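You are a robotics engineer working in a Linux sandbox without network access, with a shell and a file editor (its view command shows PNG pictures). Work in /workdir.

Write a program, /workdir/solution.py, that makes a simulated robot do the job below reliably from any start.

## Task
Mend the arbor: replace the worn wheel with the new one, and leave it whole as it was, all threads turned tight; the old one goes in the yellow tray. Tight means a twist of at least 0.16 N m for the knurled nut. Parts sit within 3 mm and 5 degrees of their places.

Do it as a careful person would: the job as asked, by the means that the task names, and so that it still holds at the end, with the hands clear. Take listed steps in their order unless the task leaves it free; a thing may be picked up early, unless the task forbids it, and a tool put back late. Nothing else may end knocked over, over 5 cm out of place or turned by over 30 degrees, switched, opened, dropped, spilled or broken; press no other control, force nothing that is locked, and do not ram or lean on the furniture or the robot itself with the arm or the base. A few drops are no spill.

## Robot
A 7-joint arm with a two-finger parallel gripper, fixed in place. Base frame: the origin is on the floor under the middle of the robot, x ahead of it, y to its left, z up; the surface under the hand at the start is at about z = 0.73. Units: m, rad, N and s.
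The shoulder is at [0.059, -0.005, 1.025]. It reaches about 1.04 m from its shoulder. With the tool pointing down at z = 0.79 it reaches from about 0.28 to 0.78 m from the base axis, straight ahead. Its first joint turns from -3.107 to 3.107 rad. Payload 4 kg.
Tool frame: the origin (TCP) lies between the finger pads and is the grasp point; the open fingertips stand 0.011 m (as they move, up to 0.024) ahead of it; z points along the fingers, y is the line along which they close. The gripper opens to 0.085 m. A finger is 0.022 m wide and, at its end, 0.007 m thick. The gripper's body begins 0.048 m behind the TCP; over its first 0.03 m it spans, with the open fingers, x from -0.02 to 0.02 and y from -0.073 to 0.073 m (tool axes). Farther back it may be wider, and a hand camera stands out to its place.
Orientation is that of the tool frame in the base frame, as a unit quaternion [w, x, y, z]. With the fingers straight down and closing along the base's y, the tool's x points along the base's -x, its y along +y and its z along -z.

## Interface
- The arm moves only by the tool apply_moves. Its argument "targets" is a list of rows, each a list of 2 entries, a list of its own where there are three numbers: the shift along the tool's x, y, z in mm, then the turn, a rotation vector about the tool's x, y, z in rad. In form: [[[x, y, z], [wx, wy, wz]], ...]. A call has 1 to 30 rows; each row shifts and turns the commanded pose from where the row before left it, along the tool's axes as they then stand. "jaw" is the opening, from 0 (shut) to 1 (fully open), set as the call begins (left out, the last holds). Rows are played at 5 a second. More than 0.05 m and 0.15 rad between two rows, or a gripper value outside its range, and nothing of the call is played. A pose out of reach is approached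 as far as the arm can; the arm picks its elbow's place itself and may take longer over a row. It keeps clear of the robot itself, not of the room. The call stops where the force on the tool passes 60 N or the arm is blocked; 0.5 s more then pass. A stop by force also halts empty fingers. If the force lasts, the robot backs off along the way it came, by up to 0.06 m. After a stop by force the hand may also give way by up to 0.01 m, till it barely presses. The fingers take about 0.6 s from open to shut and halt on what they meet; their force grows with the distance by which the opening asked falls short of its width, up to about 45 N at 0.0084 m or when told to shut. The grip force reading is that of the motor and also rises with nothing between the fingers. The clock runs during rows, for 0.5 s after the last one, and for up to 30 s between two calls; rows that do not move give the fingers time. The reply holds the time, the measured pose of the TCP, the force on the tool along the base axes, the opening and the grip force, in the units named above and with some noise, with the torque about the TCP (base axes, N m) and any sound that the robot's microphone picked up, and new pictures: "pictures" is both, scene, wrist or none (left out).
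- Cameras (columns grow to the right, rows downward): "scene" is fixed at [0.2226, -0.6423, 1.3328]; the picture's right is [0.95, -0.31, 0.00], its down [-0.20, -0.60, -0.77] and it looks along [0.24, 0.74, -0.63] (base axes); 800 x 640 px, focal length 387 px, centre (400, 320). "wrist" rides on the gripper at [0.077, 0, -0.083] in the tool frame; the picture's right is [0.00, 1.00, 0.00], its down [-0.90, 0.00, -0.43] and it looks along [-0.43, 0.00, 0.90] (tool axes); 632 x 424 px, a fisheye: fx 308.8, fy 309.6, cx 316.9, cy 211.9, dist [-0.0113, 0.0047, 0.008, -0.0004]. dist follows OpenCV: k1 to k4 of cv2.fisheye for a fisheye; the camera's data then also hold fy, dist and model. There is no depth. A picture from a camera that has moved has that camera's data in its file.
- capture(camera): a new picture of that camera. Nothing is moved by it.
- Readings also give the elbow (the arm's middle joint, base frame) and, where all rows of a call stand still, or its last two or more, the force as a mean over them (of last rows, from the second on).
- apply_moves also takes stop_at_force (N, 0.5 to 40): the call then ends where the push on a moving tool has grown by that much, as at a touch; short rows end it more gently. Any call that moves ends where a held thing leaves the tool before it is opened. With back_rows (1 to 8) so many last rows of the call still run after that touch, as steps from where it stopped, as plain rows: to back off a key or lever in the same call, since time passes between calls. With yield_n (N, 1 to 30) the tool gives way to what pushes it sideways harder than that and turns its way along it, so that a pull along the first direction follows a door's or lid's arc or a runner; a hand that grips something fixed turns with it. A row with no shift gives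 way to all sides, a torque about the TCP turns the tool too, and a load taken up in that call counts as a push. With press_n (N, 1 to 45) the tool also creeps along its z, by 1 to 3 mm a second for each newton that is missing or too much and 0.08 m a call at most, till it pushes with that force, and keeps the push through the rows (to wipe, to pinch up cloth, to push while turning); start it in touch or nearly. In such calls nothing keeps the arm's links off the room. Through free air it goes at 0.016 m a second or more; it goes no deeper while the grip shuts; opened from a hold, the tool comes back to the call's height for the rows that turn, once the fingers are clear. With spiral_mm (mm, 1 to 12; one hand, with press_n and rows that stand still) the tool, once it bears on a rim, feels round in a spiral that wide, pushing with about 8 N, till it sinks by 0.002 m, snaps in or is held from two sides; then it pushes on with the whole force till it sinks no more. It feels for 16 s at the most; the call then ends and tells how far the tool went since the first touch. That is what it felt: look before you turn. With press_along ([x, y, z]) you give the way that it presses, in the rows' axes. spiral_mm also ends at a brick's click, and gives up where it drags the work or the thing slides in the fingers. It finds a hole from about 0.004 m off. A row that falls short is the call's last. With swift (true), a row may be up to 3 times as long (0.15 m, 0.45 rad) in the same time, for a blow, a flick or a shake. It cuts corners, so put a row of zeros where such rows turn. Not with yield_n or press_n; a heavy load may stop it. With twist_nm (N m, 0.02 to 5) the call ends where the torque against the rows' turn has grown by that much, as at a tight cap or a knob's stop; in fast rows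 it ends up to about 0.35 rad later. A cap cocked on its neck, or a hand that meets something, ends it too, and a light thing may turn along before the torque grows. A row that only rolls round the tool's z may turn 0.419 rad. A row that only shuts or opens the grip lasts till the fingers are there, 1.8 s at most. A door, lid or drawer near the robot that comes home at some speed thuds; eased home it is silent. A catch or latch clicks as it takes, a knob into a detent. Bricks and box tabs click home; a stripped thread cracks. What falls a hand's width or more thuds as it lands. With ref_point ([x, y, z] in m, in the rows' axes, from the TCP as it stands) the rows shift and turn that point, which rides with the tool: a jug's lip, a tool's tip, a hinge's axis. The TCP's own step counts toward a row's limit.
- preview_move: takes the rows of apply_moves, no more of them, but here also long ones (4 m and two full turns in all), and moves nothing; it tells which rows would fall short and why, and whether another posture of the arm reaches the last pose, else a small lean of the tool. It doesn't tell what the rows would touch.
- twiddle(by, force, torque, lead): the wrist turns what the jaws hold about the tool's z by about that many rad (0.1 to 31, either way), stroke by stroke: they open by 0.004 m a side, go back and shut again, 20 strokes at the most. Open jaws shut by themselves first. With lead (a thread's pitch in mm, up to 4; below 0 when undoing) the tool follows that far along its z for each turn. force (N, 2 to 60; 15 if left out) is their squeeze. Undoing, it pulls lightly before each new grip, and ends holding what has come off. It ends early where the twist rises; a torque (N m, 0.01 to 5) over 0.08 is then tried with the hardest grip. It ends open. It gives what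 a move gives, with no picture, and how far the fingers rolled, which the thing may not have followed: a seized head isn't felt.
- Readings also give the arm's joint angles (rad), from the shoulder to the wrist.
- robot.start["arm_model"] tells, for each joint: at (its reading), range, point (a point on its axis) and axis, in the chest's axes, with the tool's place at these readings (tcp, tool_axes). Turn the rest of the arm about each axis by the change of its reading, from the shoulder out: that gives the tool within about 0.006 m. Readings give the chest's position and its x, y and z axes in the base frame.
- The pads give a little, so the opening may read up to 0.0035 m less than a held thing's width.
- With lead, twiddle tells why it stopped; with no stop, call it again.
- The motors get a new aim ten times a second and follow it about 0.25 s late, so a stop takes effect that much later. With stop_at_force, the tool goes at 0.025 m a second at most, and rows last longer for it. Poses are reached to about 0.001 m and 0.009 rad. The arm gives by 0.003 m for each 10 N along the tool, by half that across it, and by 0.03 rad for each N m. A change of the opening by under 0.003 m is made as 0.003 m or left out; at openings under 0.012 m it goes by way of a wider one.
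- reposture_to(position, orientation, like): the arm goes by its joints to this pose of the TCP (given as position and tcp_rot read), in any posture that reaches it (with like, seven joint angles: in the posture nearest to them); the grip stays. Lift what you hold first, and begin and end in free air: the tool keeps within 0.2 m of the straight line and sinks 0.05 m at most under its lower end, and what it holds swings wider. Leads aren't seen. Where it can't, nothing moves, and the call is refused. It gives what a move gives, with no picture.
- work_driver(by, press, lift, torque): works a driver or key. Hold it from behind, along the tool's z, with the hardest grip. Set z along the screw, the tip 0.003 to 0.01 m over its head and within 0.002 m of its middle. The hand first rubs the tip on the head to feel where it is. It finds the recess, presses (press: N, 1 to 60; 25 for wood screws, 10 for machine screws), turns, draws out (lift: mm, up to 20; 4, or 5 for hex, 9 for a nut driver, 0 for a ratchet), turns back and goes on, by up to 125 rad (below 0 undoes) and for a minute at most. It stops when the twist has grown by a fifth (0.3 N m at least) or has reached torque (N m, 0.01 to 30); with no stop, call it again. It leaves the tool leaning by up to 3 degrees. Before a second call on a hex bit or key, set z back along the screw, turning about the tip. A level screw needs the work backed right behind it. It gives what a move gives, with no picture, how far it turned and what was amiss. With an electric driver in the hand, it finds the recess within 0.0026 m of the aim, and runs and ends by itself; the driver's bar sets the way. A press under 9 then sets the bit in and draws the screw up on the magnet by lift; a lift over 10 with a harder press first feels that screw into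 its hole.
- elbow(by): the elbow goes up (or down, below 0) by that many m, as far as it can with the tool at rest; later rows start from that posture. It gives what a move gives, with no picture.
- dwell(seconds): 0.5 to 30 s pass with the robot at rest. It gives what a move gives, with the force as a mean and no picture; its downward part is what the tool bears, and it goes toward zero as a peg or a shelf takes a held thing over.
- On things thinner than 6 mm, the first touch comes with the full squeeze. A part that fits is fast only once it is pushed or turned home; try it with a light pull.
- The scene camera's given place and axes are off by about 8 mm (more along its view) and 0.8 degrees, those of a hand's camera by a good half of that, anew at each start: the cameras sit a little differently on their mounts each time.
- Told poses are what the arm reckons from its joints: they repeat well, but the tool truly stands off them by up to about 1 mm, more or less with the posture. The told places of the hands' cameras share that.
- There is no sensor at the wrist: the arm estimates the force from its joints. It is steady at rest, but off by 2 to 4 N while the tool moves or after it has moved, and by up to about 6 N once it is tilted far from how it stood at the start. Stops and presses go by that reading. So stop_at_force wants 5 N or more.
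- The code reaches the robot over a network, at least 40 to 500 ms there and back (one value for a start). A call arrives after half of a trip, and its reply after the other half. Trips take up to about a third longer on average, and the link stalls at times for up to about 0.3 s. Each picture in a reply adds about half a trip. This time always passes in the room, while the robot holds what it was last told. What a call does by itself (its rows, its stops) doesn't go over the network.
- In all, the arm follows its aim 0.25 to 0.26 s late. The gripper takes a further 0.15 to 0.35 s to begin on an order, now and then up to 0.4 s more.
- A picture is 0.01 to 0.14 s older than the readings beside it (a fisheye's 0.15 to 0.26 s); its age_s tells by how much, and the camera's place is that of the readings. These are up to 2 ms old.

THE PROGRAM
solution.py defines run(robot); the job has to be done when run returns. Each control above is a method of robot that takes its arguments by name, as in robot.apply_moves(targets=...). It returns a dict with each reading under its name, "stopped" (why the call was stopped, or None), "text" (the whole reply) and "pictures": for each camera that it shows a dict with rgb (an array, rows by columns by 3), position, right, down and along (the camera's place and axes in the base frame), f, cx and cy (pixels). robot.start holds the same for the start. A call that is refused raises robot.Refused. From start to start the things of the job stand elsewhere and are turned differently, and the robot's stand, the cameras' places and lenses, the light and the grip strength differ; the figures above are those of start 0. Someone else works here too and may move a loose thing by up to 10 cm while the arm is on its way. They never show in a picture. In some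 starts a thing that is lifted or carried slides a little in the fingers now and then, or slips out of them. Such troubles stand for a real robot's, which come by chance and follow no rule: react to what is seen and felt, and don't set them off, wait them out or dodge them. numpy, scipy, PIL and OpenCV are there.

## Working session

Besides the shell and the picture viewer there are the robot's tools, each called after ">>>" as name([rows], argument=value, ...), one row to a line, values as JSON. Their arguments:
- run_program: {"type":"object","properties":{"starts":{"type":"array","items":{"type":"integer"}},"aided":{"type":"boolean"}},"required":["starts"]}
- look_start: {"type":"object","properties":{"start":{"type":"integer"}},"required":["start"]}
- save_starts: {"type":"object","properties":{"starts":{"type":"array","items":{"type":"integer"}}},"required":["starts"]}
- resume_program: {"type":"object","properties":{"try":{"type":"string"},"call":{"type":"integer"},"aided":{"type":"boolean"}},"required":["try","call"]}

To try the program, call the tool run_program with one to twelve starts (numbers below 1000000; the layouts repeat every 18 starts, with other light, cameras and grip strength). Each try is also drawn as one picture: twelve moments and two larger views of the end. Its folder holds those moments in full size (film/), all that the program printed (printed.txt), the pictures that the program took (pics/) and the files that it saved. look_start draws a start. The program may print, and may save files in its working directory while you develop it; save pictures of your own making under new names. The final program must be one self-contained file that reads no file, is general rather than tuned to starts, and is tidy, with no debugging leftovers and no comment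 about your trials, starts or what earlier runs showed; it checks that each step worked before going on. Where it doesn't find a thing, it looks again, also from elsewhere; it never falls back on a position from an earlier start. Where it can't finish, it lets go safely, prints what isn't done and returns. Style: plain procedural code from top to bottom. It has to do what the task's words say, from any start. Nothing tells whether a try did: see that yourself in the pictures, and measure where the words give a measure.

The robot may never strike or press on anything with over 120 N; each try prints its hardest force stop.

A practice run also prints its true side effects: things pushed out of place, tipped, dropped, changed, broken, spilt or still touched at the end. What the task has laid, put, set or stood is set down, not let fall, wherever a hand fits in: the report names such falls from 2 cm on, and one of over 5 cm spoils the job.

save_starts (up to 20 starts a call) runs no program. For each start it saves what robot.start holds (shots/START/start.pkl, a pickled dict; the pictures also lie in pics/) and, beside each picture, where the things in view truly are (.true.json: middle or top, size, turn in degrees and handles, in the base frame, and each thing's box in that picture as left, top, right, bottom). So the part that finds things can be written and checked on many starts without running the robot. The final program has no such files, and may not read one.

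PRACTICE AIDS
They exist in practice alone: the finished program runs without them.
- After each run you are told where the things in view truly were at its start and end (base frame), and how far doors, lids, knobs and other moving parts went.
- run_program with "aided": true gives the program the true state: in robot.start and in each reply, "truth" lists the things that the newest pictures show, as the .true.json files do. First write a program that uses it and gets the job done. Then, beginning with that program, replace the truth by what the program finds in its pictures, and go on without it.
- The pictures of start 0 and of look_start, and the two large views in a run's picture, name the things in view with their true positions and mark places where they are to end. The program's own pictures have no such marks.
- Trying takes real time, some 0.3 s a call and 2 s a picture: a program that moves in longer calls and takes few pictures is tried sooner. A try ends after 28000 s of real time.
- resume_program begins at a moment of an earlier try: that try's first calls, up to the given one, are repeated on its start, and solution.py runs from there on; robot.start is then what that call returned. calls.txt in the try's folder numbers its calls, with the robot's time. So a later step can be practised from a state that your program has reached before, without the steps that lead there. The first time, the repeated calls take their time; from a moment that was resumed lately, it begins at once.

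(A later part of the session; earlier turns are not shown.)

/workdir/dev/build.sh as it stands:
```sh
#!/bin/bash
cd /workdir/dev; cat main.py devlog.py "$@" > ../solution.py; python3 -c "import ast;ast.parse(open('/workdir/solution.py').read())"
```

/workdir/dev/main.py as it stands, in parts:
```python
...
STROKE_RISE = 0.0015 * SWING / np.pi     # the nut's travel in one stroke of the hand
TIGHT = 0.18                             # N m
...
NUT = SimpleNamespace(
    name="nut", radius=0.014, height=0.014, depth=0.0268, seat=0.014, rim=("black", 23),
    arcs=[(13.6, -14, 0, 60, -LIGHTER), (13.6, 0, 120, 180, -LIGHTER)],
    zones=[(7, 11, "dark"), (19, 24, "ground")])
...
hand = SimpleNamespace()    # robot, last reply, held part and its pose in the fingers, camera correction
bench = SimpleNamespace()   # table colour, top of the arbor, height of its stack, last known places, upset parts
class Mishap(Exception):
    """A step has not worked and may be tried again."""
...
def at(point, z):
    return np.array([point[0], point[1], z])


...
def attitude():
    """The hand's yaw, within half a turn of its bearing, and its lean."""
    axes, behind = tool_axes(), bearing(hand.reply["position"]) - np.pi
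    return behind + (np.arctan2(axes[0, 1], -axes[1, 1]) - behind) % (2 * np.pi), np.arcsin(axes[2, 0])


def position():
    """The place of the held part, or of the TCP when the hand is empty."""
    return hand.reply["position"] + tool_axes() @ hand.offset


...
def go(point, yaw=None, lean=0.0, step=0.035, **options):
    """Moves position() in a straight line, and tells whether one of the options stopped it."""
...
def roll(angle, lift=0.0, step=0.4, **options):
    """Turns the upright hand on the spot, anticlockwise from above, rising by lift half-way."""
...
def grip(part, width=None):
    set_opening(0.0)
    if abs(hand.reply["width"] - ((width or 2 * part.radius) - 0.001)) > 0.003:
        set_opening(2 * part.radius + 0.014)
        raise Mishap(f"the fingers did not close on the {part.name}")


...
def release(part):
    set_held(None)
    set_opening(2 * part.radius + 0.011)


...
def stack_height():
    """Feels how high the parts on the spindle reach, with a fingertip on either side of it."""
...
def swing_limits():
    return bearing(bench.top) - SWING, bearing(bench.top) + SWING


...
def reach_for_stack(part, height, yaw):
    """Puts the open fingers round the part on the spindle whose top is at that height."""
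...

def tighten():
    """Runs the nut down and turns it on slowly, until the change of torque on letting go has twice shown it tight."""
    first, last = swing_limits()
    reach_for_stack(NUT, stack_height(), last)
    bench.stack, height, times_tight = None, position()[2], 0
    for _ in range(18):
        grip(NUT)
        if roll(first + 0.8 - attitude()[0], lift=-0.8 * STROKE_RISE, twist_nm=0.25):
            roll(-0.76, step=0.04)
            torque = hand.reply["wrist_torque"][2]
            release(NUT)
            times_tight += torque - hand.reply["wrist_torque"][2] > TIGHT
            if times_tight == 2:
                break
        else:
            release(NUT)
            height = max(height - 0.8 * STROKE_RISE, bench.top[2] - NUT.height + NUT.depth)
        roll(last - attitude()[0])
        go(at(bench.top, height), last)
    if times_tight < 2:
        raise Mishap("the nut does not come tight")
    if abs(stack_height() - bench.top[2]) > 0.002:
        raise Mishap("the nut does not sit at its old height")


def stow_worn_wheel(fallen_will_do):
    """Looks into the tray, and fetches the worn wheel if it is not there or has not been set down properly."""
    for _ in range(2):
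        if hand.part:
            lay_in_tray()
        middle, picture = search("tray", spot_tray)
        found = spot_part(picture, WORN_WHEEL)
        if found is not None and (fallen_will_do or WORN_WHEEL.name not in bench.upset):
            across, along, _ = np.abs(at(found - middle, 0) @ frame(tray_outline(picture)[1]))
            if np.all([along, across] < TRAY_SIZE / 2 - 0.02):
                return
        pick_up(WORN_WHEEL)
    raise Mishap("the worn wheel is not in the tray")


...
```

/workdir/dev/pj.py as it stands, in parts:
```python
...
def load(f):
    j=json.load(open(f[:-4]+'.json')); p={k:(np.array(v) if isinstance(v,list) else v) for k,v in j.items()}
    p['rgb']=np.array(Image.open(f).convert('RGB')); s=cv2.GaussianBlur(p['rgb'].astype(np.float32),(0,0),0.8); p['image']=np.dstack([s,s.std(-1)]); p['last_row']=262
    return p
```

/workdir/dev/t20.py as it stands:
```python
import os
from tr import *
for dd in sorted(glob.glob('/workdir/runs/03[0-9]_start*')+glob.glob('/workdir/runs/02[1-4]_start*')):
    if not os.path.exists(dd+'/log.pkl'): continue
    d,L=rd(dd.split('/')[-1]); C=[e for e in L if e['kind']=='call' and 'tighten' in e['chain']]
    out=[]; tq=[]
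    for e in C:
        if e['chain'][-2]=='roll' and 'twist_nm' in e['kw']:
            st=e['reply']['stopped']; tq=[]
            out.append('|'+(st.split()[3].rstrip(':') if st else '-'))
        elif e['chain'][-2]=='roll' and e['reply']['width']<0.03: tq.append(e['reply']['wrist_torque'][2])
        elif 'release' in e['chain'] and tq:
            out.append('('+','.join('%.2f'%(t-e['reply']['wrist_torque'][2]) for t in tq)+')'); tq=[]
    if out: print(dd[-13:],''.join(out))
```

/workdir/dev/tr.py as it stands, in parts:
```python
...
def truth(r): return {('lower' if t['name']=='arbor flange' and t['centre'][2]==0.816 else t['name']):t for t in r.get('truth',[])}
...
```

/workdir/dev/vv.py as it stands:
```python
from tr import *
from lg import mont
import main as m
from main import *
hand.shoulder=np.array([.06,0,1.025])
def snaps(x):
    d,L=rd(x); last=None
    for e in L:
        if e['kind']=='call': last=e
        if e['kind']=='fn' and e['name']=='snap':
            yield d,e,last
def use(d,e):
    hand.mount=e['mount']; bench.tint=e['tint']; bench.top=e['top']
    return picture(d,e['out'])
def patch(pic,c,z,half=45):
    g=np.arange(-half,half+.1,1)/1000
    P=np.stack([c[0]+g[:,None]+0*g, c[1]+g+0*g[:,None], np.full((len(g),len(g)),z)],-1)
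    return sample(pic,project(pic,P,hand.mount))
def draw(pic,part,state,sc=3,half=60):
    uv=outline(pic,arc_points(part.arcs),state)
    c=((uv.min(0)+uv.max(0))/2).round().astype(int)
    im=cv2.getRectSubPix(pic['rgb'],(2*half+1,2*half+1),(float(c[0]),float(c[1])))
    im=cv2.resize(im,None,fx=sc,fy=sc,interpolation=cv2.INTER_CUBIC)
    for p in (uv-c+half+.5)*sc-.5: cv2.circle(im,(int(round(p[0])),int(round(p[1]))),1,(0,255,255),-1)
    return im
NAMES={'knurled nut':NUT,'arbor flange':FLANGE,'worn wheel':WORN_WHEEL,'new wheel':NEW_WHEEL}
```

>>> resume_program(try="035_start4105", call=332, aided=true)

```text
start 4105: the program ran to its end; ended at 768 s after 83 calls; force stops 0; side effects: none; picture: runs/036_start4105/film.png
truly, at the start (base frame, m): arbor middle [0.754, -0.11, 0.796], turned -150.0 degrees; arbor flange middle [0.754, -0.11, 0.816], turned -150.0 degrees; new wheel middle [0.68, 0.043, 0.747], turned 128.0 degrees; arbor flange middle [0.754, -0.11, 0.844], turned -150.0 degrees; knurled nut middle [0.754, -0.11, 0.857], turned -150.0 degrees; worn wheel middle [0.754, -0.11, 0.83], turned -150.0 degrees; tray top [0.709, -0.343, 0.734], turned -90.0 degrees
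truly, at the end (base frame, m): arbor middle [0.754, -0.11, 0.796], turned -150.0 degrees; new wheel middle [0.754, -0.11, 0.83], turned -155.0 degrees; arbor flange middle [0.754, -0.11, 0.844], turned 3.0 degrees; knurled nut middle [0.754, -0.11, 0.857], turned -175.0 degrees; worn wheel middle [0.71, -0.343, 0.742], turned -139.0 degrees; tray top [0.709, -0.343, 0.734], turned -90.0 degrees; end stop middle [0.925, -0.095, 0.752], turned -103.0 degrees; yellow tray middle [0.709, -0.343, 0.745], turned -90.0 degrees; wheel board middle [0.71, 0.157, 0.74], turned -66.0 degrees
[(np.float64(2.22), 0.51, 28.1), (np.float64(2.17), 0.37, 28.1), (np.float64(2.14), 0.36, 28.1), (np.float64(2.09), 0.31, 28.1), (np.float64(2.05), 0.22, 27.7), (np.float64(2.01), 0.2, 27.7), (np.float64(1.97), 0.17, 27.3), (np.float64(1.93), 0.28, 27.3), (np.float64(1.89), 0.4, 27.3), (np.float64(1.86), 0.46, 27.3), (np.float64(1.83), 0.49, 27.7), (np.float64(1.78), 0.43, 27.7), (np.float64(1.74), 0.38, 28.1), (np.float64(1.69), 0.3, 28.1), (np.float64(1.66), 0.31, 28.1), (np.float64(1.62), 0.34, 28.1), (np.float64(1.57), 0.34, 28.1), (np.float64(1.53), 0.29, 27.7), (np.float64(1.49), 0.17, 27.7), (np.float64(1.45), 0.21, 27.3), (np.float64(1.42), 0.34, 27.3), (np.float64(1.37), 0.39, 27.3), (np.float64(1.34), 0.58, 27.3), (np.float64(1.3), 0.57, 27.7), (np.float64(1.26), 0.54, 27.7), (np.float64(1.22), 0.53, 28.1), (np.float64(1.18), 0.46, 28.1), (np.float64(1.13), 0.39, 28.1), (np.float64(1.09), 0.37, 28.1), (np.float64(1.05), 0.3, 28.1), (np.float64(1.01), 0.33, 27.7), (np.float64(0.97), 0.19, 27.7), (np.float64(0.93), 0.19, 27.3), (np.float64(0.89), 0.32, 27.3), (np.float64(0.86), 0.45, 27.3), (np.float64(0.82), 0.58, 27.3)]
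0.1
-0.09
[(np.float64(1.96), 0.09, 27.3), (np.float64(1.93), 0.18, 27.3), (np.float64(1.89), 0.34, 27.3), (np.float64(1.86), 0.48, 27.3), (np.float64(1.81), 0.42, 27.7), (np.float64(1.77), 0.42, 27.7), (np.float64(1.73), 0.38, 28.1), (np.float64(1.69), 0.42, 28.1), (np.float64(1.65), 0.32, 28.1), (np.float64(1.61), 0.17, 28.1), (np.float64(1.57), 0.14, 28.1), (np.float64(1.53), 0.21, 27.7), (np.float64(1.49), 0.23, 27.7), (np.float64(1.45), 0.24, 27.3), (np.float64(1.41), 0.26, 27.3), (np.float64(1.38), 0.35, 27.3), (np.float64(1.34), 0.42, 27.3), (np.float64(1.3), 0.5, 27.7), (np.float64(1.26), 0.44, 27.7), (np.float64(1.21), 0.43, 28.1), (np.float64(1.17), 0.4, 28.1), (np.float64(1.13), 0.37, 28.1), (np.float64(1.09), 0.25, 28.1), (np.float64(1.05), 0.29, 28.1), (np.float64(1.01), 0.32, 27.7), (np.float64(0.97), 0.26, 27.7), (np.float64(0.92), 0.22, 27.3), (np.float64(0.89), 0.39, 27.3), (np.float64(0.86), 0.5, 27.3), (np.float64(0.82), 0.65, 27.3), (np.float64(0.78), 0.67, 27.7), (np.float64(0.73), 0.51, 27.7), (np.float64(0.7), 0.46, 27.7), (np.float64(0.65), 0.49, 28.1), (np.float64(0.62), 0.31, 28.1), (np.float64(0.57), 0.27, 28.1)]
0.02
0.03
```

```bash
cd /workdir/dev && python3 - <<'E'
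s=open('main.py').read()
a=s[s.index('def tighten():'):s.index('def stow_worn_wheel')]
b='''def feel_twist():
    """Turns the gripped nut on slowly and lets go; returns the mean twist, which swings from knurl to knurl."""
    torques = []
    for _ in range(4):
        roll(-0.18, step=0.04)
        torques.append(hand.reply["wrist_torque"][2])
    release(NUT)
    return np.mean(torques[1:]) - hand.reply["wrist_torque"][2]


def tighten():
    """Runs the nut down, stroke by stroke, until it has twice been felt to be tight."""
    first, last = swing_limits()
    reach_for_stack(NUT, stack_height(), last)
    bench.stack, height, times_tight = None, position()[2], 0
    for _ in range(18):
        grip(NUT)
        if roll(first + 0.8 - attitude()[0], lift=-0.8 * STROKE_RISE, twist_nm=0.25):
            times_tight += feel_twist() > TIGHT
            if times_tight == 2:
                break
        else:
            release(NUT)
            height = max(height - 0.8 * STROKE_RISE, bench.top[2] - NUT.height + NUT.depth)
        roll(last - attitude()[0])
        go(at(bench.top, height), last)
    if times_tight < 2:
        raise Mishap("the nut does not come tight")
    if abs(stack_height() - bench.top[2]) > 0.002:
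        raise Mishap("the nut does not sit at its old height")


'''
s=s.replace(a,b); open('main.py','w').write(s)
t=open('t20.py').read().replace("'/workdir/runs/03[0-9]_start*')+glob.glob('/workdir/runs/02[1-4]_start*')","'/workdir/runs/'+sys.argv[1]+'_start*')").replace("""out.append('('+','.join('%.2f'%(t-e['reply']['wrist_torque'][2]) for t in tq)+')')""","""out.append('(%.2f)'%(np.mean(tq[1:])-e['reply']['wrist_torque'][2]))""")
open('t20.py','w').write(t)
E
awk 'length>120' main.py; ./build.sh; cat t20.py
```

```text
import os
from tr import *
for dd in sorted(glob.glob('/workdir/runs/'+sys.argv[1]+'_start*')):
    if not os.path.exists(dd+'/log.pkl'): continue
    d,L=rd(dd.split('/')[-1]); C=[e for e in L if e['kind']=='call' and 'tighten' in e['chain']]
    out=[]; tq=[]
    for e in C:
        if e['chain'][-2]=='roll' and 'twist_nm' in e['kw']:
            st=e['reply']['stopped']; tq=[]
            out.append('|'+(st.split()[3].rstrip(':') if st else '-'))
        elif e['chain'][-2]=='roll' and e['reply']['width']<0.03: tq.append(e['reply']['wrist_torque'][2])
        elif 'release' in e['chain'] and tq:
            out.append('(%.2f)'%(np.mean(tq[1:])-e['reply']['wrist_torque'][2])); tq=[]
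    if out: print(dd[-13:],''.join(out))
```

>>> run_program(starts=[4105,4111,4108,4112,4113,4114,4115,4116,4117,4118,4119,4120], aided=true)

```text
start 4105: the program ran to its end; ended at 413 s after 217 calls; force stops 0; side effects: none; picture: runs/037_start4105/film.png
truly, at the start (base frame, m): arbor middle [0.754, -0.11, 0.796], turned -150.0 degrees; arbor flange middle [0.754, -0.11, 0.816], turned -150.0 degrees; new wheel middle [0.68, 0.043, 0.747], turned 128.0 degrees; arbor flange middle [0.754, -0.11, 0.844], turned -150.0 degrees; knurled nut middle [0.754, -0.11, 0.857], turned -150.0 degrees; worn wheel middle [0.754, -0.11, 0.83], turned -150.0 degrees; tray top [0.709, -0.343, 0.734], turned -90.0 degrees
truly, at the end (base frame, m): arbor middle [0.747, -0.12, 0.796], turned -147.0 degrees; new wheel middle [0.68, 0.043, 0.747], turned 128.0 degrees; arbor flange middle [0.611, -0.165, 0.736], turned -149.0 degrees; knurled nut middle [0.595, -0.085, 0.737], turned 95.0 degrees; worn wheel middle [0.747, -0.12, 0.83], turned -139.0 degrees; tray top [0.709, -0.343, 0.734], turned -90.0 degrees; yellow tray middle [0.709, -0.343, 0.745], turned -90.0 degrees; end stop middle [0.925, -0.095, 0.752], turned -103.0 degrees; wheel board middle [0.71, 0.157, 0.74], turned -66.0 degrees
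Trying again: the worn wheel slipped in the fingers.
Trying again: the worn wheel slipped out of the fingers.
Trying again: the fingers did not close on the worn wheel.
Trying again: the fingers did not close on the worn wheel.
Trying again: the fingers did not close on the worn wheel.
Trying again: the fingers did not close on the worn wheel.
Trying again: the fingers did not close on the worn wheel.
Stopped: the fingers did not close on the worn wheel. Not done: take the worn wheel off, put the worn wheel in the tray, put the new wheel on, put the flange on, put the nut on, tighten the nut, check the tray.

start 4111: the program ran to its end; ended at 684 s after 374 calls; force stops 0; side effects: none; picture: runs/037_start4111/film.png
truly, at the start (base frame, m): arbor middle [0.633, -0.15, 0.796], turned -95.0 degrees; new wheel middle [0.588, 0.052, 0.747], turned -20.0 degrees; arbor flange middle [0.633, -0.15, 0.844], turned -95.0 degrees; knurled nut middle [0.633, -0.15, 0.857], turned -95.0 degrees; worn wheel middle [0.633, -0.15, 0.83], turned -95.0 degrees; tray top [0.546, -0.33, 0.734], turned -91.0 degrees; yellow tray middle [0.546, -0.33, 0.745], turned -91.0 degrees
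truly, at the end (base frame, m): arbor middle [0.633, -0.15, 0.796], turned -95.0 degrees; new wheel middle [0.633, -0.15, 0.83], turned 50.0 degrees; arbor flange middle [0.633, -0.15, 0.844], turned -151.0 degrees; knurled nut middle [0.633, -0.15, 0.857], turned -121.0 degrees; worn wheel middle [0.547, -0.329, 0.742], turned -79.0 degrees; tray top [0.547, -0.331, 0.734], turned -91.0 degrees; yellow tray middle [0.547, -0.331, 0.745], turned -91.0 degrees
Trying again: the flange slipped out of the fingers.
Trying again: the flange slipped out of the fingers.
Done: the new wheel is on, the nut is tight and the worn wheel is in the tray.

start 4108: the program ran to its end; ended at 616 s after 302 calls; force stops 0; side effects: none; picture: runs/037_start4108/film.png
truly, at the start (base frame, m): arbor middle [0.675, -0.137, 0.796], turned -61.0 degrees; new wheel middle [0.778, 0.06, 0.746], turned -127.0 degrees; arbor flange middle [0.675, -0.137, 0.844], turned -61.0 degrees; knurled nut middle [0.675, -0.137, 0.857], turned -61.0 degrees; worn wheel middle [0.675, -0.137, 0.83], turned -61.0 degrees; tray top [0.7, -0.359, 0.734], turned -93.0 degrees
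truly, at the end (base frame, m): arbor middle [0.675, -0.137, 0.796], turned -61.0 degrees; new wheel middle [0.675, -0.137, 0.83], turned -24.0 degrees; arbor flange middle [0.675, -0.137, 0.844], turned 39.0 degrees; knurled nut middle [0.675, -0.137, 0.857], turned 153.0 degrees; worn wheel middle [0.7, -0.359, 0.742], turned -50.0 degrees; tray top [0.7, -0.359, 0.734], turned -93.0 degrees; yellow tray middle [0.7, -0.359, 0.745], turned -93.0 degrees
Trying again: the new wheel slipped in the fingers.
Done: the new wheel is on, the nut is tight and the worn wheel is in the tray.

start 4112: the program ran to its end; ended at 576 s after 298 calls; force stops 0; side effects: none; picture: runs/037_start4112/film.png
truly, at the start (base frame, m): arbor middle [0.541, -0.136, 0.796], turned -77.0 degrees; new wheel middle [0.492, 0.004, 0.747], turned 6.0 degrees; arbor flange middle [0.541, -0.136, 0.844], turned -77.0 degrees; knurled nut middle [0.541, -0.136, 0.857], turned -77.0 degrees; worn wheel middle [0.541, -0.136, 0.83], turned -77.0 degrees; tray top [0.547, -0.339, 0.734], turned -90.0 degrees; wheel board middle [0.492, 0.098, 0.74], turned -76.0 degrees
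truly, at the end (base frame, m): arbor middle [0.541, -0.136, 0.796], turned -77.0 degrees; new wheel middle [0.542, -0.136, 0.83], turned 61.0 degrees; arbor flange middle [0.542, -0.136, 0.844], turned 28.0 degrees; knurled nut middle [0.541, -0.136, 0.857], turned -92.0 degrees; worn wheel middle [0.548, -0.337, 0.742], turned -65.0 degrees; tray top [0.547, -0.339, 0.734], turned -90.0 degrees; yellow tray middle [0.547, -0.339, 0.745], turned -90.0 degrees; end stop middle [0.775, -0.145, 0.752], turned -103.0 degrees
Done: the new wheel is on, the nut is tight and the worn wheel is in the tray.

start 4113: the program ran to its end; ended at 636 s after 299 calls; force stops 0; side effects: none; picture: runs/037_start4113/film.png
truly, at the start (base frame, m): arbor middle [0.765, -0.058, 0.796], turned -43.0 degrees; new wheel middle [0.7, 0.226, 0.747], turned 178.0 degrees; arbor flange middle [0.765, -0.058, 0.844], turned -43.0 degrees; knurled nut middle [0.765, -0.058, 0.857], turned -43.0 degrees; worn wheel middle [0.765, -0.058, 0.83], turned -43.0 degrees; tray top [0.676, -0.287, 0.734], turned -72.0 degrees
truly, at the end (base frame, m): arbor middle [0.765, -0.058, 0.796], turned -43.0 degrees; new wheel middle [0.765, -0.058, 0.83], turned -116.0 degrees; arbor flange middle [0.765, -0.058, 0.844], turned 55.0 degrees; knurled nut middle [0.765, -0.058, 0.857], turned -63.0 degrees; worn wheel middle [0.676, -0.287, 0.742], turned -20.0 degrees; tray top [0.676, -0.287, 0.734], turned -72.0 degrees; yellow tray middle [0.676, -0.287, 0.745], turned -72.0 degrees
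Done: the new wheel is on, the nut is tight and the worn wheel is in the tray.

start 4114: the program ran to its end; ended at 933 s after 599 calls; force stops 0; side effects: ga nut on the floor; picture: runs/037_start4114/film.png
truly, at the start (base frame, m): arbor middle [0.729, 0.103, 0.796], turned -88.0 degrees; new wheel middle [0.528, 0.225, 0.747], turned -116.0 degrees; arbor flange middle [0.729, 0.103, 0.844], turned -88.0 degrees; knurled nut middle [0.729, 0.103, 0.857], turned -88.0 degrees; worn wheel middle [0.729, 0.103, 0.83], turned -88.0 degrees; tray top [0.623, -0.146, 0.734], turned -123.0 degrees; wheel board middle [0.595, 0.285, 0.74], turned -90.0 degrees
truly, at the end (base frame, m): arbor middle [0.729, 0.103, 0.796], turned -88.0 degrees; new wheel middle [0.729, 0.103, 0.83], turned -43.0 degrees; arbor flange middle [0.729, 0.103, 0.844], turned 1.0 degrees; worn wheel middle [0.624, -0.146, 0.742], turned -130.0 degrees; tray top [0.623, -0.147, 0.734], turned -123.0 degrees; yellow tray middle [0.623, -0.147, 0.745], turned -123.0 degrees
Trying again: the nut slipped out of the fingers.
Trying again: the flange is not where it was seen.
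Trying again: the nut is nowhere to be seen.
Trying again: the nut is nowhere to be seen.
Trying again: the nut is nowhere to be seen.
Trying again: the nut is nowhere to be seen.
Trying again: the nut is nowhere to be seen.
Trying again: the nut is nowhere to be seen.
Trying again: the nut is nowhere to be seen.
Stopped: the nut is nowhere to be seen. Not done: put the nut on, tighten the nut, check the tray.

start 4115: the program ran to its end; ended at 600 s after 286 calls; force stops 0; side effects: none; picture: runs/037_start4115/film.png
truly, at the start (base frame, m): arbor middle [0.545, -0.018, 0.796], turned -31.0 degrees; new wheel middle [0.537, 0.206, 0.747], turned -143.0 degrees; arbor flange middle [0.545, -0.018, 0.844], turned -31.0 degrees; knurled nut middle [0.545, -0.018, 0.857], turned -31.0 degrees; worn wheel middle [0.545, -0.018, 0.83], turned -31.0 degrees; tray top [0.622, -0.252, 0.734], turned -93.0 degrees; wheel board middle [0.58, 0.213, 0.74], turned -72.0 degrees; black plug middle [0.655, 0.429, 0.737], turned 90.0 degrees
truly, at the end (base frame, m): arbor middle [0.545, -0.018, 0.796], turned -31.0 degrees; new wheel middle [0.545, -0.018, 0.83], turned -84.0 degrees; arbor flange middle [0.545, -0.017, 0.844], turned 74.0 degrees; knurled nut middle [0.545, -0.018, 0.857], turned -57.0 degrees; worn wheel middle [0.622, -0.25, 0.742], turned -32.0 degrees; tray top [0.622, -0.252, 0.734], turned -93.0 degrees; yellow tray middle [0.622, -0.252, 0.745], turned -93.0 degrees; end stop middle [0.825, -0.045, 0.752], turned -103.0 degrees
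Done: the new wheel is on, the nut is tight and the worn wheel is in the tray.

start 4116: the program ran to its end; ended at 607 s after 332 calls; force stops 0; side effects: none; picture: runs/037_start4116/film.png
truly, at the start (base frame, m): arbor middle [0.489, -0.005, 0.796], turned -109.0 degrees; new wheel middle [0.564, 0.207, 0.747], turned 133.0 degrees; arbor flange middle [0.489, -0.005, 0.844], turned -109.0 degrees; knurled nut middle [0.489, -0.005, 0.857], turned -109.0 degrees; worn wheel middle [0.489, -0.005, 0.83], turned -109.0 degrees; tray top [0.605, -0.225, 0.734], turned -92.0 degrees; wheel board middle [0.611, 0.261, 0.74], turned -88.0 degrees; yellow tray middle [0.605, -0.225, 0.745], turned -92.0 degrees
truly, at the end (base frame, m): arbor middle [0.489, -0.005, 0.796], turned -108.0 degrees; new wheel middle [0.489, -0.005, 0.83], turned 173.0 degrees; arbor flange middle [0.489, -0.005, 0.844], turned -48.0 degrees; knurled nut middle [0.489, -0.005, 0.857], turned -177.0 degrees; worn wheel middle [0.605, -0.224, 0.742], turned -109.0 degrees; tray top [0.606, -0.225, 0.734], turned -92.0 degrees; yellow tray middle [0.606, -0.225, 0.745], turned -92.0 degrees
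Trying again: the new wheel slipped out of the fingers.
Done: the new wheel is on, the nut is tight and the worn wheel is in the tray.

start 4117: the program ran to its end; ended at 626 s after 285 calls; force stops 0; side effects: none; picture: runs/037_start4117/film.png
truly, at the start (base frame, m): arbor middle [0.74, 0.005, 0.796], turned -47.0 degrees; new wheel middle [0.66, 0.232, 0.747], turned -159.0 degrees; arbor flange middle [0.74, 0.005, 0.844], turned -47.0 degrees; knurled nut middle [0.74, 0.005, 0.857], turned -47.0 degrees; worn wheel middle [0.74, 0.005, 0.83], turned -47.0 degrees; tray top [0.753, -0.187, 0.734], turned -123.0 degrees
truly, at the end (base frame, m): arbor middle [0.74, 0.004, 0.796], turned -47.0 degrees; new wheel middle [0.74, 0.004, 0.83], turned -65.0 degrees; arbor flange middle [0.74, 0.004, 0.844], turned 52.0 degrees; knurled nut middle [0.74, 0.004, 0.857], turned -77.0 degrees; worn wheel middle [0.752, -0.186, 0.742], turned -80.0 degrees; tray top [0.753, -0.187, 0.734], turned -123.0 degrees; yellow tray middle [0.753, -0.187, 0.745], turned -123.0 degrees
Done: the new wheel is on, the nut is tight and the worn wheel is in the tray.

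start 4118: the program ran to its end; ended at 636 s after 314 calls; force stops 0; side effects: none; picture: runs/037_start4118/film.png
truly, at the start (base frame, m): arbor middle [0.543, -0.043, 0.796], turned -94.0 degrees; new wheel middle [0.524, 0.208, 0.747], turned 133.0 degrees; arbor flange middle [0.543, -0.043, 0.844], turned -94.0 degrees; knurled nut middle [0.543, -0.043, 0.857], turned -94.0 degrees; worn wheel middle [0.543, -0.043, 0.83], turned -94.0 degrees; tray top [0.624, -0.217, 0.734], turned -68.0 degrees; wheel board middle [0.563, 0.184, 0.74], turned -99.0 degrees; black plug middle [0.655, 0.479, 0.737], turned 90.0 degrees; black plug middle [0.655, 0.515, 0.737], turned 90.0 degrees; red plug middle [0.655, 0.536, 0.737], turned 90.0 degrees
truly, at the end (base frame, m): arbor middle [0.543, -0.043, 0.796], turned -94.0 degrees; new wheel middle [0.543, -0.043, 0.83], turned 130.0 degrees; arbor flange middle [0.543, -0.043, 0.844], turned 5.0 degrees; knurled nut middle [0.543, -0.043, 0.857], turned -147.0 degrees; worn wheel middle [0.624, -0.217, 0.742], turned -64.0 degrees; tray top [0.624, -0.217, 0.734], turned -68.0 degrees; yellow tray middle [0.624, -0.217, 0.745], turned -68.0 degrees
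Trying again: the new wheel slipped out of the fingers.
Done: the new wheel is on, the nut is tight and the worn wheel is in the tray.

start 4119: the program ran to its end; ended at 643 s after 291 calls; force stops 0; side effects: none; picture: runs/037_start4119/film.png
truly, at the start (base frame, m): arbor middle [0.651, -0.043, 0.796], turned -119.0 degrees; new wheel middle [0.517, 0.224, 0.747], turned -57.0 degrees; arbor flange middle [0.651, -0.043, 0.844], turned -119.0 degrees; knurled nut middle [0.651, -0.043, 0.857], turned -119.0 degrees; worn wheel middle [0.651, -0.043, 0.83], turned -119.0 degrees; tray top [0.53, -0.293, 0.734], turned -64.0 degrees; yellow tray middle [0.53, -0.293, 0.745], turned -64.0 degrees
truly, at the end (base frame, m): arbor middle [0.651, -0.043, 0.796], turned -119.0 degrees; new wheel middle [0.651, -0.042, 0.83], turned 3.0 degrees; arbor flange middle [0.65, -0.042, 0.844], turned -15.0 degrees; knurled nut middle [0.651, -0.043, 0.857], turned -139.0 degrees; worn wheel middle [0.53, -0.292, 0.742], turned -88.0 degrees; tray top [0.531, -0.293, 0.734], turned -64.0 degrees; yellow tray middle [0.531, -0.293, 0.745], turned -64.0 degrees
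Done: the new wheel is on, the nut is tight and the worn wheel is in the tray.

start 4120: the program ran to its end; ended at 584 s after 289 calls; force stops 0; side effects: none; picture: runs/037_start4120/film.png
truly, at the start (base frame, m): arbor middle [0.715, -0.103, 0.796], turned -48.0 degrees; new wheel middle [0.683, 0.043, 0.747], turned 158.0 degrees; arbor flange middle [0.715, -0.103, 0.844], turned -48.0 degrees; knurled nut middle [0.715, -0.103, 0.857], turned -48.0 degrees; worn wheel middle [0.715, -0.103, 0.83], turned -48.0 degrees; tray top [0.707, -0.281, 0.734], turned -81.0 degrees; wheel board middle [0.724, 0.145, 0.74], turned -71.0 degrees
truly, at the end (base frame, m): arbor middle [0.715, -0.103, 0.796], turned -48.0 degrees; new wheel middle [0.715, -0.103, 0.83], turned -125.0 degrees; arbor flange middle [0.715, -0.103, 0.844], turned 48.0 degrees; knurled nut middle [0.715, -0.103, 0.857], turned -60.0 degrees; worn wheel middle [0.707, -0.279, 0.742], turned -31.0 degrees; tray top [0.707, -0.281, 0.734], turned -81.0 degrees; yellow tray middle [0.707, -0.281, 0.745], turned -81.0 degrees
Done: the new wheel is on, the nut is tight and the worn wheel is in the tray.
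```

```bash
cd /workdir/dev; python3 t20.py 037; python3 t9.py 037; python3 tr.py 037_start4105 105 150
```

```text
037_start4108 |-|-|-|-|-|-|-|-|7(0.32)|1(0.38)
037_start4111 |-|-|-|-|-|5(0.14)|-|-|10(0.20)|2(0.23)
037_start4112 |-|-|-|-|-|-|-|13(0.09)|4(0.32)|2(0.32)
037_start4113 |6(0.04)|-|-|-|-|-|-|-|10(0.26)|1(0.15)|1(0.32)
037_start4115 |-|-|-|-|-|-|-|-|7(0.33)|1(0.35)
037_start4116 |-|-|-|-|-|-|-|12(0.05)|3(0.06)|3(0.27)|2(0.31)
037_start4117 |-|-|-|-|-|-|-|-|5(0.30)|1(0.27)
037_start4118 |-|-|7(-0.00)|-|-|-|-|-|10(0.35)|1(0.27)
037_start4119 |-|-|-|-|-|-|-|-|6(0.29)|2(0.31)
037_start4120 |-|-|-|-|-|-|-|-|6(0.29)|1(0.40)
start4105 tilts [0, 0, 0, 0] Tz [] [116 the worn wheel slipped in the fingers] at[0.753, -0.109, 0.884] retry>take_off>lift_off [119 the worn wheel slipped out of the finger] at[0.711, -0.197, 0.919] retry>take_off>lay_in_tray>tray_place>search>look>travel ->worn wheel[0.747, -0.12, 0.83]/0 ->worn wheel[0.747, -0.12, 0.83]/0 [134 the fingers did not close on the worn wh] [150 the fingers did not close on the worn wh] [166 the fingers did not close on the worn wh] [182 the fingers did not close on the worn wh] [198 the fingers did not close on the worn wh] [214 the fingers did not close on the worn wh]
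start4108 tilts [0, 0, 0, 0] Tz [0.53, 0.25, -0.14] [157 the new wheel slipped in the fingers] at[0.675, -0.137, 0.843] retry>put_on ->new wheel[0.672, -0.139, 0.888]/1
start4111 tilts [0, 0, 0, 0] Tz [0.53, 0.35, 0.19] [96 the flange slipped out of the fingers] at[0.49, -0.182, 0.902] retry>take_off>park>set_down>travel ->arbor flange[0.535, -0.197, 0.736]/180 [187 the flange slipped out of the fingers] at[0.459, -0.173, 0.792] retry>put_on>pick_up>turn_over>tip>park>set_down ->arbor flange[0.461, -0.215, 0.747]/90
start4112 tilts [0, 0, 0, 0] Tz [0.68, 0.38, 0.13]
start4113 tilts [0, 0, 0, 0] Tz [0.26, 0.53, 0.56]
start4114 tilts [140, 0, 0, 0] Tz [] [74 the nut slipped out of the fingers] at[0.618, 0.085, 0.903] retry>take_off>park>set_down>travel ->knurled nut[1.133, -0.549, 0.014]/140 [158 the flange is not where it was seen] [239 the nut is nowhere to be seen] [293 the nut is nowhere to be seen] [345 the nut is nowhere to be seen] [391 the nut is nowhere to be seen] [445 the nut is nowhere to be seen] [491 the nut is nowhere to be seen] [545 the nut is nowhere to be seen] [597 the nut is nowhere to be seen]
start4115 tilts [0, 0, 0, 0] Tz [0.07, 0.41, 0.2]
start4116 tilts [0, 0, 0, 0] Tz [0.11, 0.66, 0.45] [155 the new wheel slipped out of the fingers] at[0.524, 0.084, 0.899] retry>put_on>slide_on>travel ->new wheel[0.541, 0.13, 0.738]/0
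start4117 tilts [0, 0, 0, 0] Tz [0.48, 0.36, 0.1]
start4118 tilts [0, 0, 0, 0] Tz [0.0, 0.48, 0.15] [142 the new wheel slipped out of the fingers] at[0.522, 0.209, 0.902] retry>put_on>slide_on>travel>rise ->new wheel[0.484, 0.226, 0.744]/15
start4119 tilts [0, 0, 0, 0] Tz [0.69, 0.46, 0.17]
start4120 tilts [0, 0, 0, 0] Tz [0.37, 0.55, 0.18]
105 239s run>take_off>tray_place>search>look>rise>go x2  p[0.7536, -0.1097, 0.8986] F[-0.0, -3.0, 1.0] Tz0.14 w0.0179 
106 240s un>take_off>tray_place>search>look>set_opening x1 {'jaw': 1.0} p[0.7537, -0.1097, 0.8991] F[0.0, -3.0, 1.0] Tz0.15 w0.085 
107 243s run>take_off>tray_place>search>look>travel>go x8  p[0.6681, -0.3101, 0.9321] F[-2.0, -0.0, 0.0] Tz0.03 w0.085 
108 SNAP run>take_off>tray_place>search>look>snap new wh[0.68, 0.043, 0.747]/0 arbor [0.611, -0.165, 0.736]/0 knurle[0.595, -0.085, 0.737]/0 worn w[0.754, -0.109, 0.83]/0
   tray_outline [array([ 0.70899999, -0.34299999]), np.float64(2.220446049250313e-16), np.True_]
   tray_outline [array([ 0.70899999, -0.34299999]), np.float64(2.220446049250313e-16), np.True_]
   stack_height 0.8379
109 245s >take_off>lift_off>reach_for_stack>set_opening x1 {'jaw': 0.753} p[0.6688, -0.3093, 0.9316] F[-0.0, -3.0, -0.0] Tz0.13 w0.0644 
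110 247s un>take_off>lift_off>reach_for_stack>travel>go x8  p[0.7534, -0.1107, 0.9003] F[-0.0, -2.0, 1.0] Tz0.12 w0.0644 
111 248s un>take_off>lift_off>reach_for_stack>travel>go x2  p[0.7528, -0.1092, 0.8675] F[-1.0, -3.0, 1.0] Tz0.11 w0.0644 
112 251s run>take_off>lift_off>reach_for_stack>lower>go x9 {'stop_at_force': 7} p[0.7531, -0.1099, 0.8469] F[-2.0, -3.0, 2.0] Tz0.26 w0.0644 
113 253s run>take_off>lift_off>grip>set_opening x1 {'jaw': 0.0} p[0.753, -0.1096, 0.8469] F[-1.0, -3.0, 0.0] Tz0.29 w0.0511 
114 254s run>take_off>lift_off>carry>set_opening x1 {'jaw': 0.554} p[0.753, -0.1096, 0.8468] F[-1.0, -3.0, 0.0] Tz0.29 w0.0511 
115 256s run>take_off>lift_off>go x12 {'stop_at_force': 20} p[0.7533, -0.1097, 0.8833] F[-1.0, -2.0, -3.0] Tz-0.05 w0.0476 stopped in row 8: the held thing left the tool; the commanded pose is 
116 258s run>take_off>lift_off>go x4 {'jaw': 0.0} p[0.7533, -0.1094, 0.8835] F[-1.0, -2.0, -1.0] Tz0.04 w0.0097 
   !! take_off: the worn wheel slipped in the fingers
117 259s _in_tray>tray_place>search>look>travel>rise>go x2  p[0.7535, -0.1094, 0.8835] F[5.0, -3.0, -12.0] Tz0.0 w0.0097 
118 260s f>lay_in_tray>tray_place>search>look>travel>go x8  p[0.7111, -0.1971, 0.9186] F[-2.0, -3.0, 1.0] Tz0.24 w0.0 stopped in row 4: the held thing left the tool; the commanded pose is 
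119 262s f>lay_in_tray>tray_place>search>look>travel>go x4 {'jaw': 0.0} p[0.7112, -0.197, 0.919] F[-1.0, -2.0, 2.0] Tz0.18 w0.0 
   !! take_off: the worn wheel slipped out of the fingers
120 263s ake_off>is_on_spindle>stack_height>set_opening x1 {'jaw': 0.212} p[0.7112, -0.197, 0.919] F[-1.0, -2.0, 2.0] Tz0.19 w0.0179 
121 265s >take_off>is_on_spindle>stack_height>travel>go x4  p[0.7522, -0.111, 0.8995] F[-1.0, -2.0, -0.0] Tz0.12 w0.0179 
122 267s n>take_off>is_on_spindle>stack_height>lower>go x21 {'stop_at_force': 7} p[0.7521, -0.111, 0.8872] F[-2.0, -3.0, 3.0] Tz0.29 w0.0179 stopped in row 7: the force on the tool changed by as much as was aske
123 269s n>take_off>is_on_spindle>stack_height>lower>go x17 {'stop_at_force': 7} p[0.752, -0.1109, 0.8872] F[-2.0, -3.0, 3.0] Tz0.31 w0.0179 stopped in row 4: the force on the tool changed by as much as was aske
124 270s run>take_off>is_on_spindle>stack_height>go x2  p[0.7529, -0.111, 0.89] F[-1.0, -2.0, -1.0] Tz0.09 w0.0179 
   stack_height 0.863
125 271s run>take_off>tray_place>search>look>rise>go x2  p[0.7525, -0.1112, 0.9003] F[-0.0, -1.0, 0.0] Tz0.19 w0.0179 
126 273s un>take_off>tray_place>search>look>set_opening x1 {'jaw': 1.0} p[0.7526, -0.1113, 0.9007] F[-0.0, -1.0, 0.0] Tz0.2 w0.085 
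127 276s run>take_off>tray_place>search>look>travel>go x8  p[0.6703, -0.3213, 0.9308] F[-2.0, -3.0, 1.0] Tz0.14 w0.085 
128 SNAP run>take_off>tray_place>search>look>snap new wh[0.68, 0.043, 0.747]/0 arbor [0.611, -0.165, 0.736]/0 knurle[0.595, -0.085, 0.737]/0 worn w[0.747, -0.12, 0.83]/0
   tray_outline [array([ 0.70899999, -0.3425    ]), np.float64(0.0), np.True_]
   tray_outline [array([ 0.70899999, -0.3425    ]), np.float64(0.0), np.True_]
   stack_height 0.863
129 277s >take_off>lift_off>reach_for_stack>set_opening x1 {'jaw': 0.753} p[0.6702, -0.3214, 0.9306] F[-2.0, -3.0, 1.0] Tz0.13 w0.0644 
130 280s un>take_off>lift_off>reach_for_stack>travel>go x8  p[0.7529, -0.1106, 0.9003] F[-1.0, -4.0, -1.0] Tz0.18 w0.0644 
131 281s un>take_off>lift_off>reach_for_stack>travel>go x2  p[0.753, -0.1105, 0.8937] F[-0.0, -4.0, 1.0] Tz0.19 w0.0644 
132 284s run>take_off>lift_off>reach_for_stack>lower>go x9 {'stop_at_force': 7} p[0.7534, -0.1097, 0.8709] F[-3.0, -1.0, 1.0] Tz0.18 w0.0644 
133 285s run>take_off>lift_off>grip>set_opening x1 {'jaw': 0.0} p[0.7517, -0.1205, 0.8716] F[-3.0, -12.0, 1.0] Tz0.09 w0.0101 
134 287s run>take_off>lift_off>grip>set_opening x1 {'jaw': 0.776} p[0.7517, -0.1204, 0.8717] F[-1.0, -2.0, 0.0] Tz0.04 w0.0659 
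   !! take_off: the fingers did not close on the worn wheel
135 288s un>take_off>is_on_spindle>stack_height>rise>go x2  p[0.753, -0.11, 0.8987] F[-2.0, -2.0, 0.0] Tz0.09 w0.0659 
136 290s ake_off>is_on_spindle>stack_height>set_opening x1 {'jaw': 0.212} p[0.7531, -0.1102, 0.8987] F[-4.0, -3.0, -0.0] Tz0.11 w0.0175 
137 291s >take_off>is_on_spindle>stack_height>travel>go x2  p[0.7534, -0.11, 0.9009] F[-2.0, -3.0, -1.0] Tz0.04 w0.0175 
138 293s n>take_off>is_on_spindle>stack_height>lower>go x22 {'stop_at_force': 7} p[0.7529, -0.1097, 0.8873] F[-0.0, -4.0, 1.0] Tz0.16 w0.0175 stopped in row 8: the force on the tool changed by as much as was aske
139 294s n>take_off>is_on_spindle>stack_height>lower>go x17 {'stop_at_force': 7} p[0.7528, -0.11, 0.8872] F[-0.0, -2.0, -0.0] Tz0.11 w0.0175 stopped in row 4: the force on the tool changed by as much as was aske
140 296s run>take_off>is_on_spindle>stack_height>go x2  p[0.7534, -0.1088, 0.8907] F[-2.0, -2.0, 0.0] Tz0.05 w0.0175 
   stack_height 0.863
141 297s run>take_off>tray_place>search>look>rise>go x2  p[0.7534, -0.1095, 0.9004] F[-1.0, -2.0, 0.0] Tz0.13 w0.0175 
142 299s un>take_off>tray_place>search>look>set_opening x1 {'jaw': 1.0} p[0.7534, -0.1096, 0.9004] F[-2.0, -1.0, -0.0] Tz0.14 w0.085 
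143 301s run>take_off>tray_place>search>look>travel>go x8  p[0.6689, -0.3218, 0.9316] F[-1.0, -2.0, 0.0] Tz0.09 w0.085 
144 SNAP run>take_off>tray_place>search>look>snap new wh[0.68, 0.043, 0.747]/0 arbor [0.611, -0.165, 0.736]/0 knurle[0.595, -0.085, 0.737]/0 worn w[0.747, -0.12, 0.83]/0
   tray_outline [array([ 0.70899999, -0.3425    ]), np.float64(0.0), np.True_]
   tray_outline [array([ 0.70899999, -0.3425    ]), np.float64(0.0), np.True_]
   stack_height 0.863
145 302s >take_off>lift_off>reach_for_stack>set_opening x1 {'jaw': 0.753} p[0.6691, -0.3213, 0.9315] F[-1.0, -2.0, 0.0] Tz0.1 w0.0644 
146 305s un>take_off>lift_off>reach_for_stack>travel>go x8  p[0.7526, -0.1096, 0.8994] F[-2.0, -2.0, -0.0] Tz0.22 w0.0644 
147 306s un>take_off>lift_off>reach_for_stack>travel>go x2  p[0.7534, -0.1106, 0.8939] F[-1.0, -3.0, 0.0] Tz0.1 w0.0644 
148 308s run>take_off>lift_off>reach_for_stack>lower>go x9 {'stop_at_force': 7} p[0.753, -0.1105, 0.871] F[-2.0, -2.0, 2.0] Tz0.22 w0.0644 
149 310s run>take_off>lift_off>grip>set_opening x1 {'jaw': 0.0} p[0.7523, -0.1206, 0.8714] F[-3.0, -12.0, 1.0] Tz0.11 w0.0101 
150 312s run>take_off>lift_off>grip>set_opening x1 {'jaw': 0.776} p[0.7524, -0.1201, 0.8715] F[-1.0, -1.0, -1.0] Tz0.04 w0.0655 
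   !! take_off: the fingers did not close on the worn wheel
```

```bash
cd /workdir/dev && cat > t22.py <<'E'
from tr import *
import os
for dd in sorted(glob.glob('/workdir/runs/*_start*')):
    if not os.path.exists(dd+'/log.pkl'): continue
    try: L=pickle.load(open(dd+'/log.pkl','rb'))
    except Exception as ex: continue
    last={}; out=[]; n=0
    for e in L:
        if e.get('kind')=='call' and e['name']=='capture':
            for k,t in truth(e['reply']).items():
                if k in('arbor','yellow tray','wheel board','new wheel'):
                    c=np.array(t.get('centre',t.get('top')))
                    if k in last and np.linalg.norm((c-last[k][0])[:2])>0.004 and (k!='new wheel' or 'put_on' not in e['chain'] or last[k][2]!='put_on') and not(k=='new wheel' and c[2]>0.77): out.append(f"{k} {last[k][1]}..{e['n']} {np.linalg.norm((c-last[k][0])[:2])*1000:.0f}mm")
                    last[k]=(c,e['n'],'put_on' if 'put_on' in e['chain'] else '')
    if out: print(dd[14:],out)
E
python3 t22.py; python3 tr.py 037_start4108 148 172
```

```text
148 319s run>put_on>slide_on>travel>rise>go x4  p[0.7787, 0.0626, 0.9027] F[0.0, -0.0, -3.0] Tz-0.07 w0.0536 
149 321s run>put_on>slide_on>travel>go x8  p[0.6713, -0.1357, 0.9021] F[0.0, 1.0, -3.0] Tz-0.08 w0.0536 
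150 324s run>put_on>slide_on>go x9  p[0.6723, -0.139, 0.9009] F[-1.0, 0.0, -2.0] Tz-0.07 w0.0536 
151 SNAP run>put_on>slide_on>check_grip>snap new wh[0.675, -0.136, 0.884]/13 arbor [0.525, -0.183, 0.736]/0 knurle[0.524, -0.102, 0.737]/0 worn w[0.7, -0.359, 0.742]/0
   fit new wheel n1 [0.6726, -0.1346, 0.8912, -0.1489, 0.0869] q0.92
   check_grip True [1.0, -0.0, 10.3] 0.217
152 325s run>put_on>slide_on>go x2  p[0.6721, -0.1389, 0.8978] F[-1.0, 1.0, -1.0] Tz-0.1 w0.0536 
153 326s run>put_on>slide_on>go x2  p[0.6722, -0.1393, 0.8961] F[-1.0, 0.0, -1.0] Tz-0.1 w0.0536 
154 328s run>put_on>slide_on>lower>go x20 {'stop_at_force': 7} p[0.6712, -0.1392, 0.881] F[0.0, 0.0, 1.0] Tz0.05 w0.0536 stopped in row 8: the force on the tool changed by as much as was aske
155 330s run>put_on>slide_on>lower>go x15 {'stop_at_force': 7} p[0.6713, -0.1391, 0.8807] F[1.0, 0.0, -0.0] Tz0.07 w0.0532 stopped in row 3: the force on the tool changed by as much as was aske
156 335s run>put_on>slide_on x2 {'press_n': 10, 'spiral_mm': 6} p[0.6747, -0.1369, 0.8429] F[0.0, -0.0, 0.0] Tz-0.05 w0.0508 stopped in row 2: it sank and bears again, or is held from two sides; 
157 337s run>put_on>slide_on x4 {'jaw': 0.0} p[0.6747, -0.1369, 0.843] F[0.0, 0.0, 0.0] Tz-0.07 w0.0508 
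   !! put_on: the new wheel slipped in the fingers
158 338s run>put_on>slide_on>travel>rise>go x3  p[0.675, -0.1368, 0.9022] F[0.0, -0.0, -2.0] Tz-0.14 w0.0508 
159 341s run>put_on>slide_on>travel>go x9  p[0.6709, -0.1357, 0.902] F[-0.0, -0.0, -3.0] Tz-0.03 w0.0508 
160 343s run>put_on>slide_on>go x10  p[0.6713, -0.1391, 0.9011] F[0.0, -0.0, -3.0] Tz-0.02 w0.0508 
161 SNAP run>put_on>slide_on>check_grip>snap new wh[0.672, -0.139, 0.888]/1 arbor [0.525, -0.183, 0.736]/0 knurle[0.524, -0.102, 0.737]/0 worn w[0.7, -0.359, 0.742]/0
   fit new wheel n1 [0.6704, -0.1386, 0.8966, -0.023, -0.0163] q0.99
   check_grip True [-1.1, -0.0, 4.4] 0.191
162 345s run>put_on>slide_on>go x2  p[0.6745, -0.137, 0.8923] F[0.0, 1.0, -2.0] Tz-0.02 w0.0508 
163 346s run>put_on>slide_on>go x2  p[0.6745, -0.1355, 0.8913] F[0.0, -0.0, -1.0] Tz-0.05 w0.0508 
164 350s run>put_on>slide_on>lower>go x20 {'stop_at_force': 7} p[0.6748, -0.1363, 0.8433] F[-0.0, -1.0, 0.0] Tz0.03 w0.0503 stopped in row 20: the force on the tool changed by as much as was ask
165 352s run>put_on>slide_on>release>set_opening x1 {'jaw': 0.741} p[0.6748, -0.1362, 0.8433] F[0.0, -0.0, 0.0] Tz0.01 w0.0636 
166 353s run>put_on>is_on_spindle>stack_height>rise>go x3  p[0.6752, -0.1364, 0.9] F[-0.0, 0.0, -0.0] Tz0.01 w0.0636 
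167 354s >put_on>is_on_spindle>stack_height>set_opening x1 {'jaw': 0.212} p[0.6752, -0.1365, 0.9] F[0.0, 0.0, -0.0] Tz0.01 w0.0184 
168 356s un>put_on>is_on_spindle>stack_height>travel>go x3  p[0.6739, -0.1365, 0.9008] F[0.0, -0.0, -1.0] Tz-0.15 w0.0184 
169 360s run>put_on>is_on_spindle>stack_height>lower>go x22 {'stop_at_force': 7} p[0.6738, -0.1371, 0.8621] F[-0.0, -0.0, -0.0] Tz0.02 w0.0184 stopped in row 17: the force on the tool changed by as much as was ask
170 361s run>put_on>is_on_spindle>stack_height>lower>go x9 {'stop_at_force': 7} p[0.6739, -0.1366, 0.8621] F[-0.0, -0.0, -0.0] Tz0.0 w0.018 stopped in row 3: the force on the tool changed by as much as was aske
171 362s run>put_on>is_on_spindle>stack_height>go x2  p[0.6741, -0.1368, 0.865] F[-0.0, -1.0, -3.0] Tz-0.05 w0.0184 
   stack_height 0.8379
   stack_height 0.8379
   put_on None
   stack_height 0.8379
172 363s run>put_on>pick_up>search>look>rise>go x3  p[0.6736, -0.1365, 0.9004] F[1.0, 0.0, -3.0] Tz-0.1 w0.0184 Traceback (most recent call last):
  File "/workdir/dev/t22.py", line 9, in <module>
    if e.get('kind')=='call' and e['name']=='capture':
       ^^^^^
AttributeError: 'tuple' object has no attribute 'get'
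```

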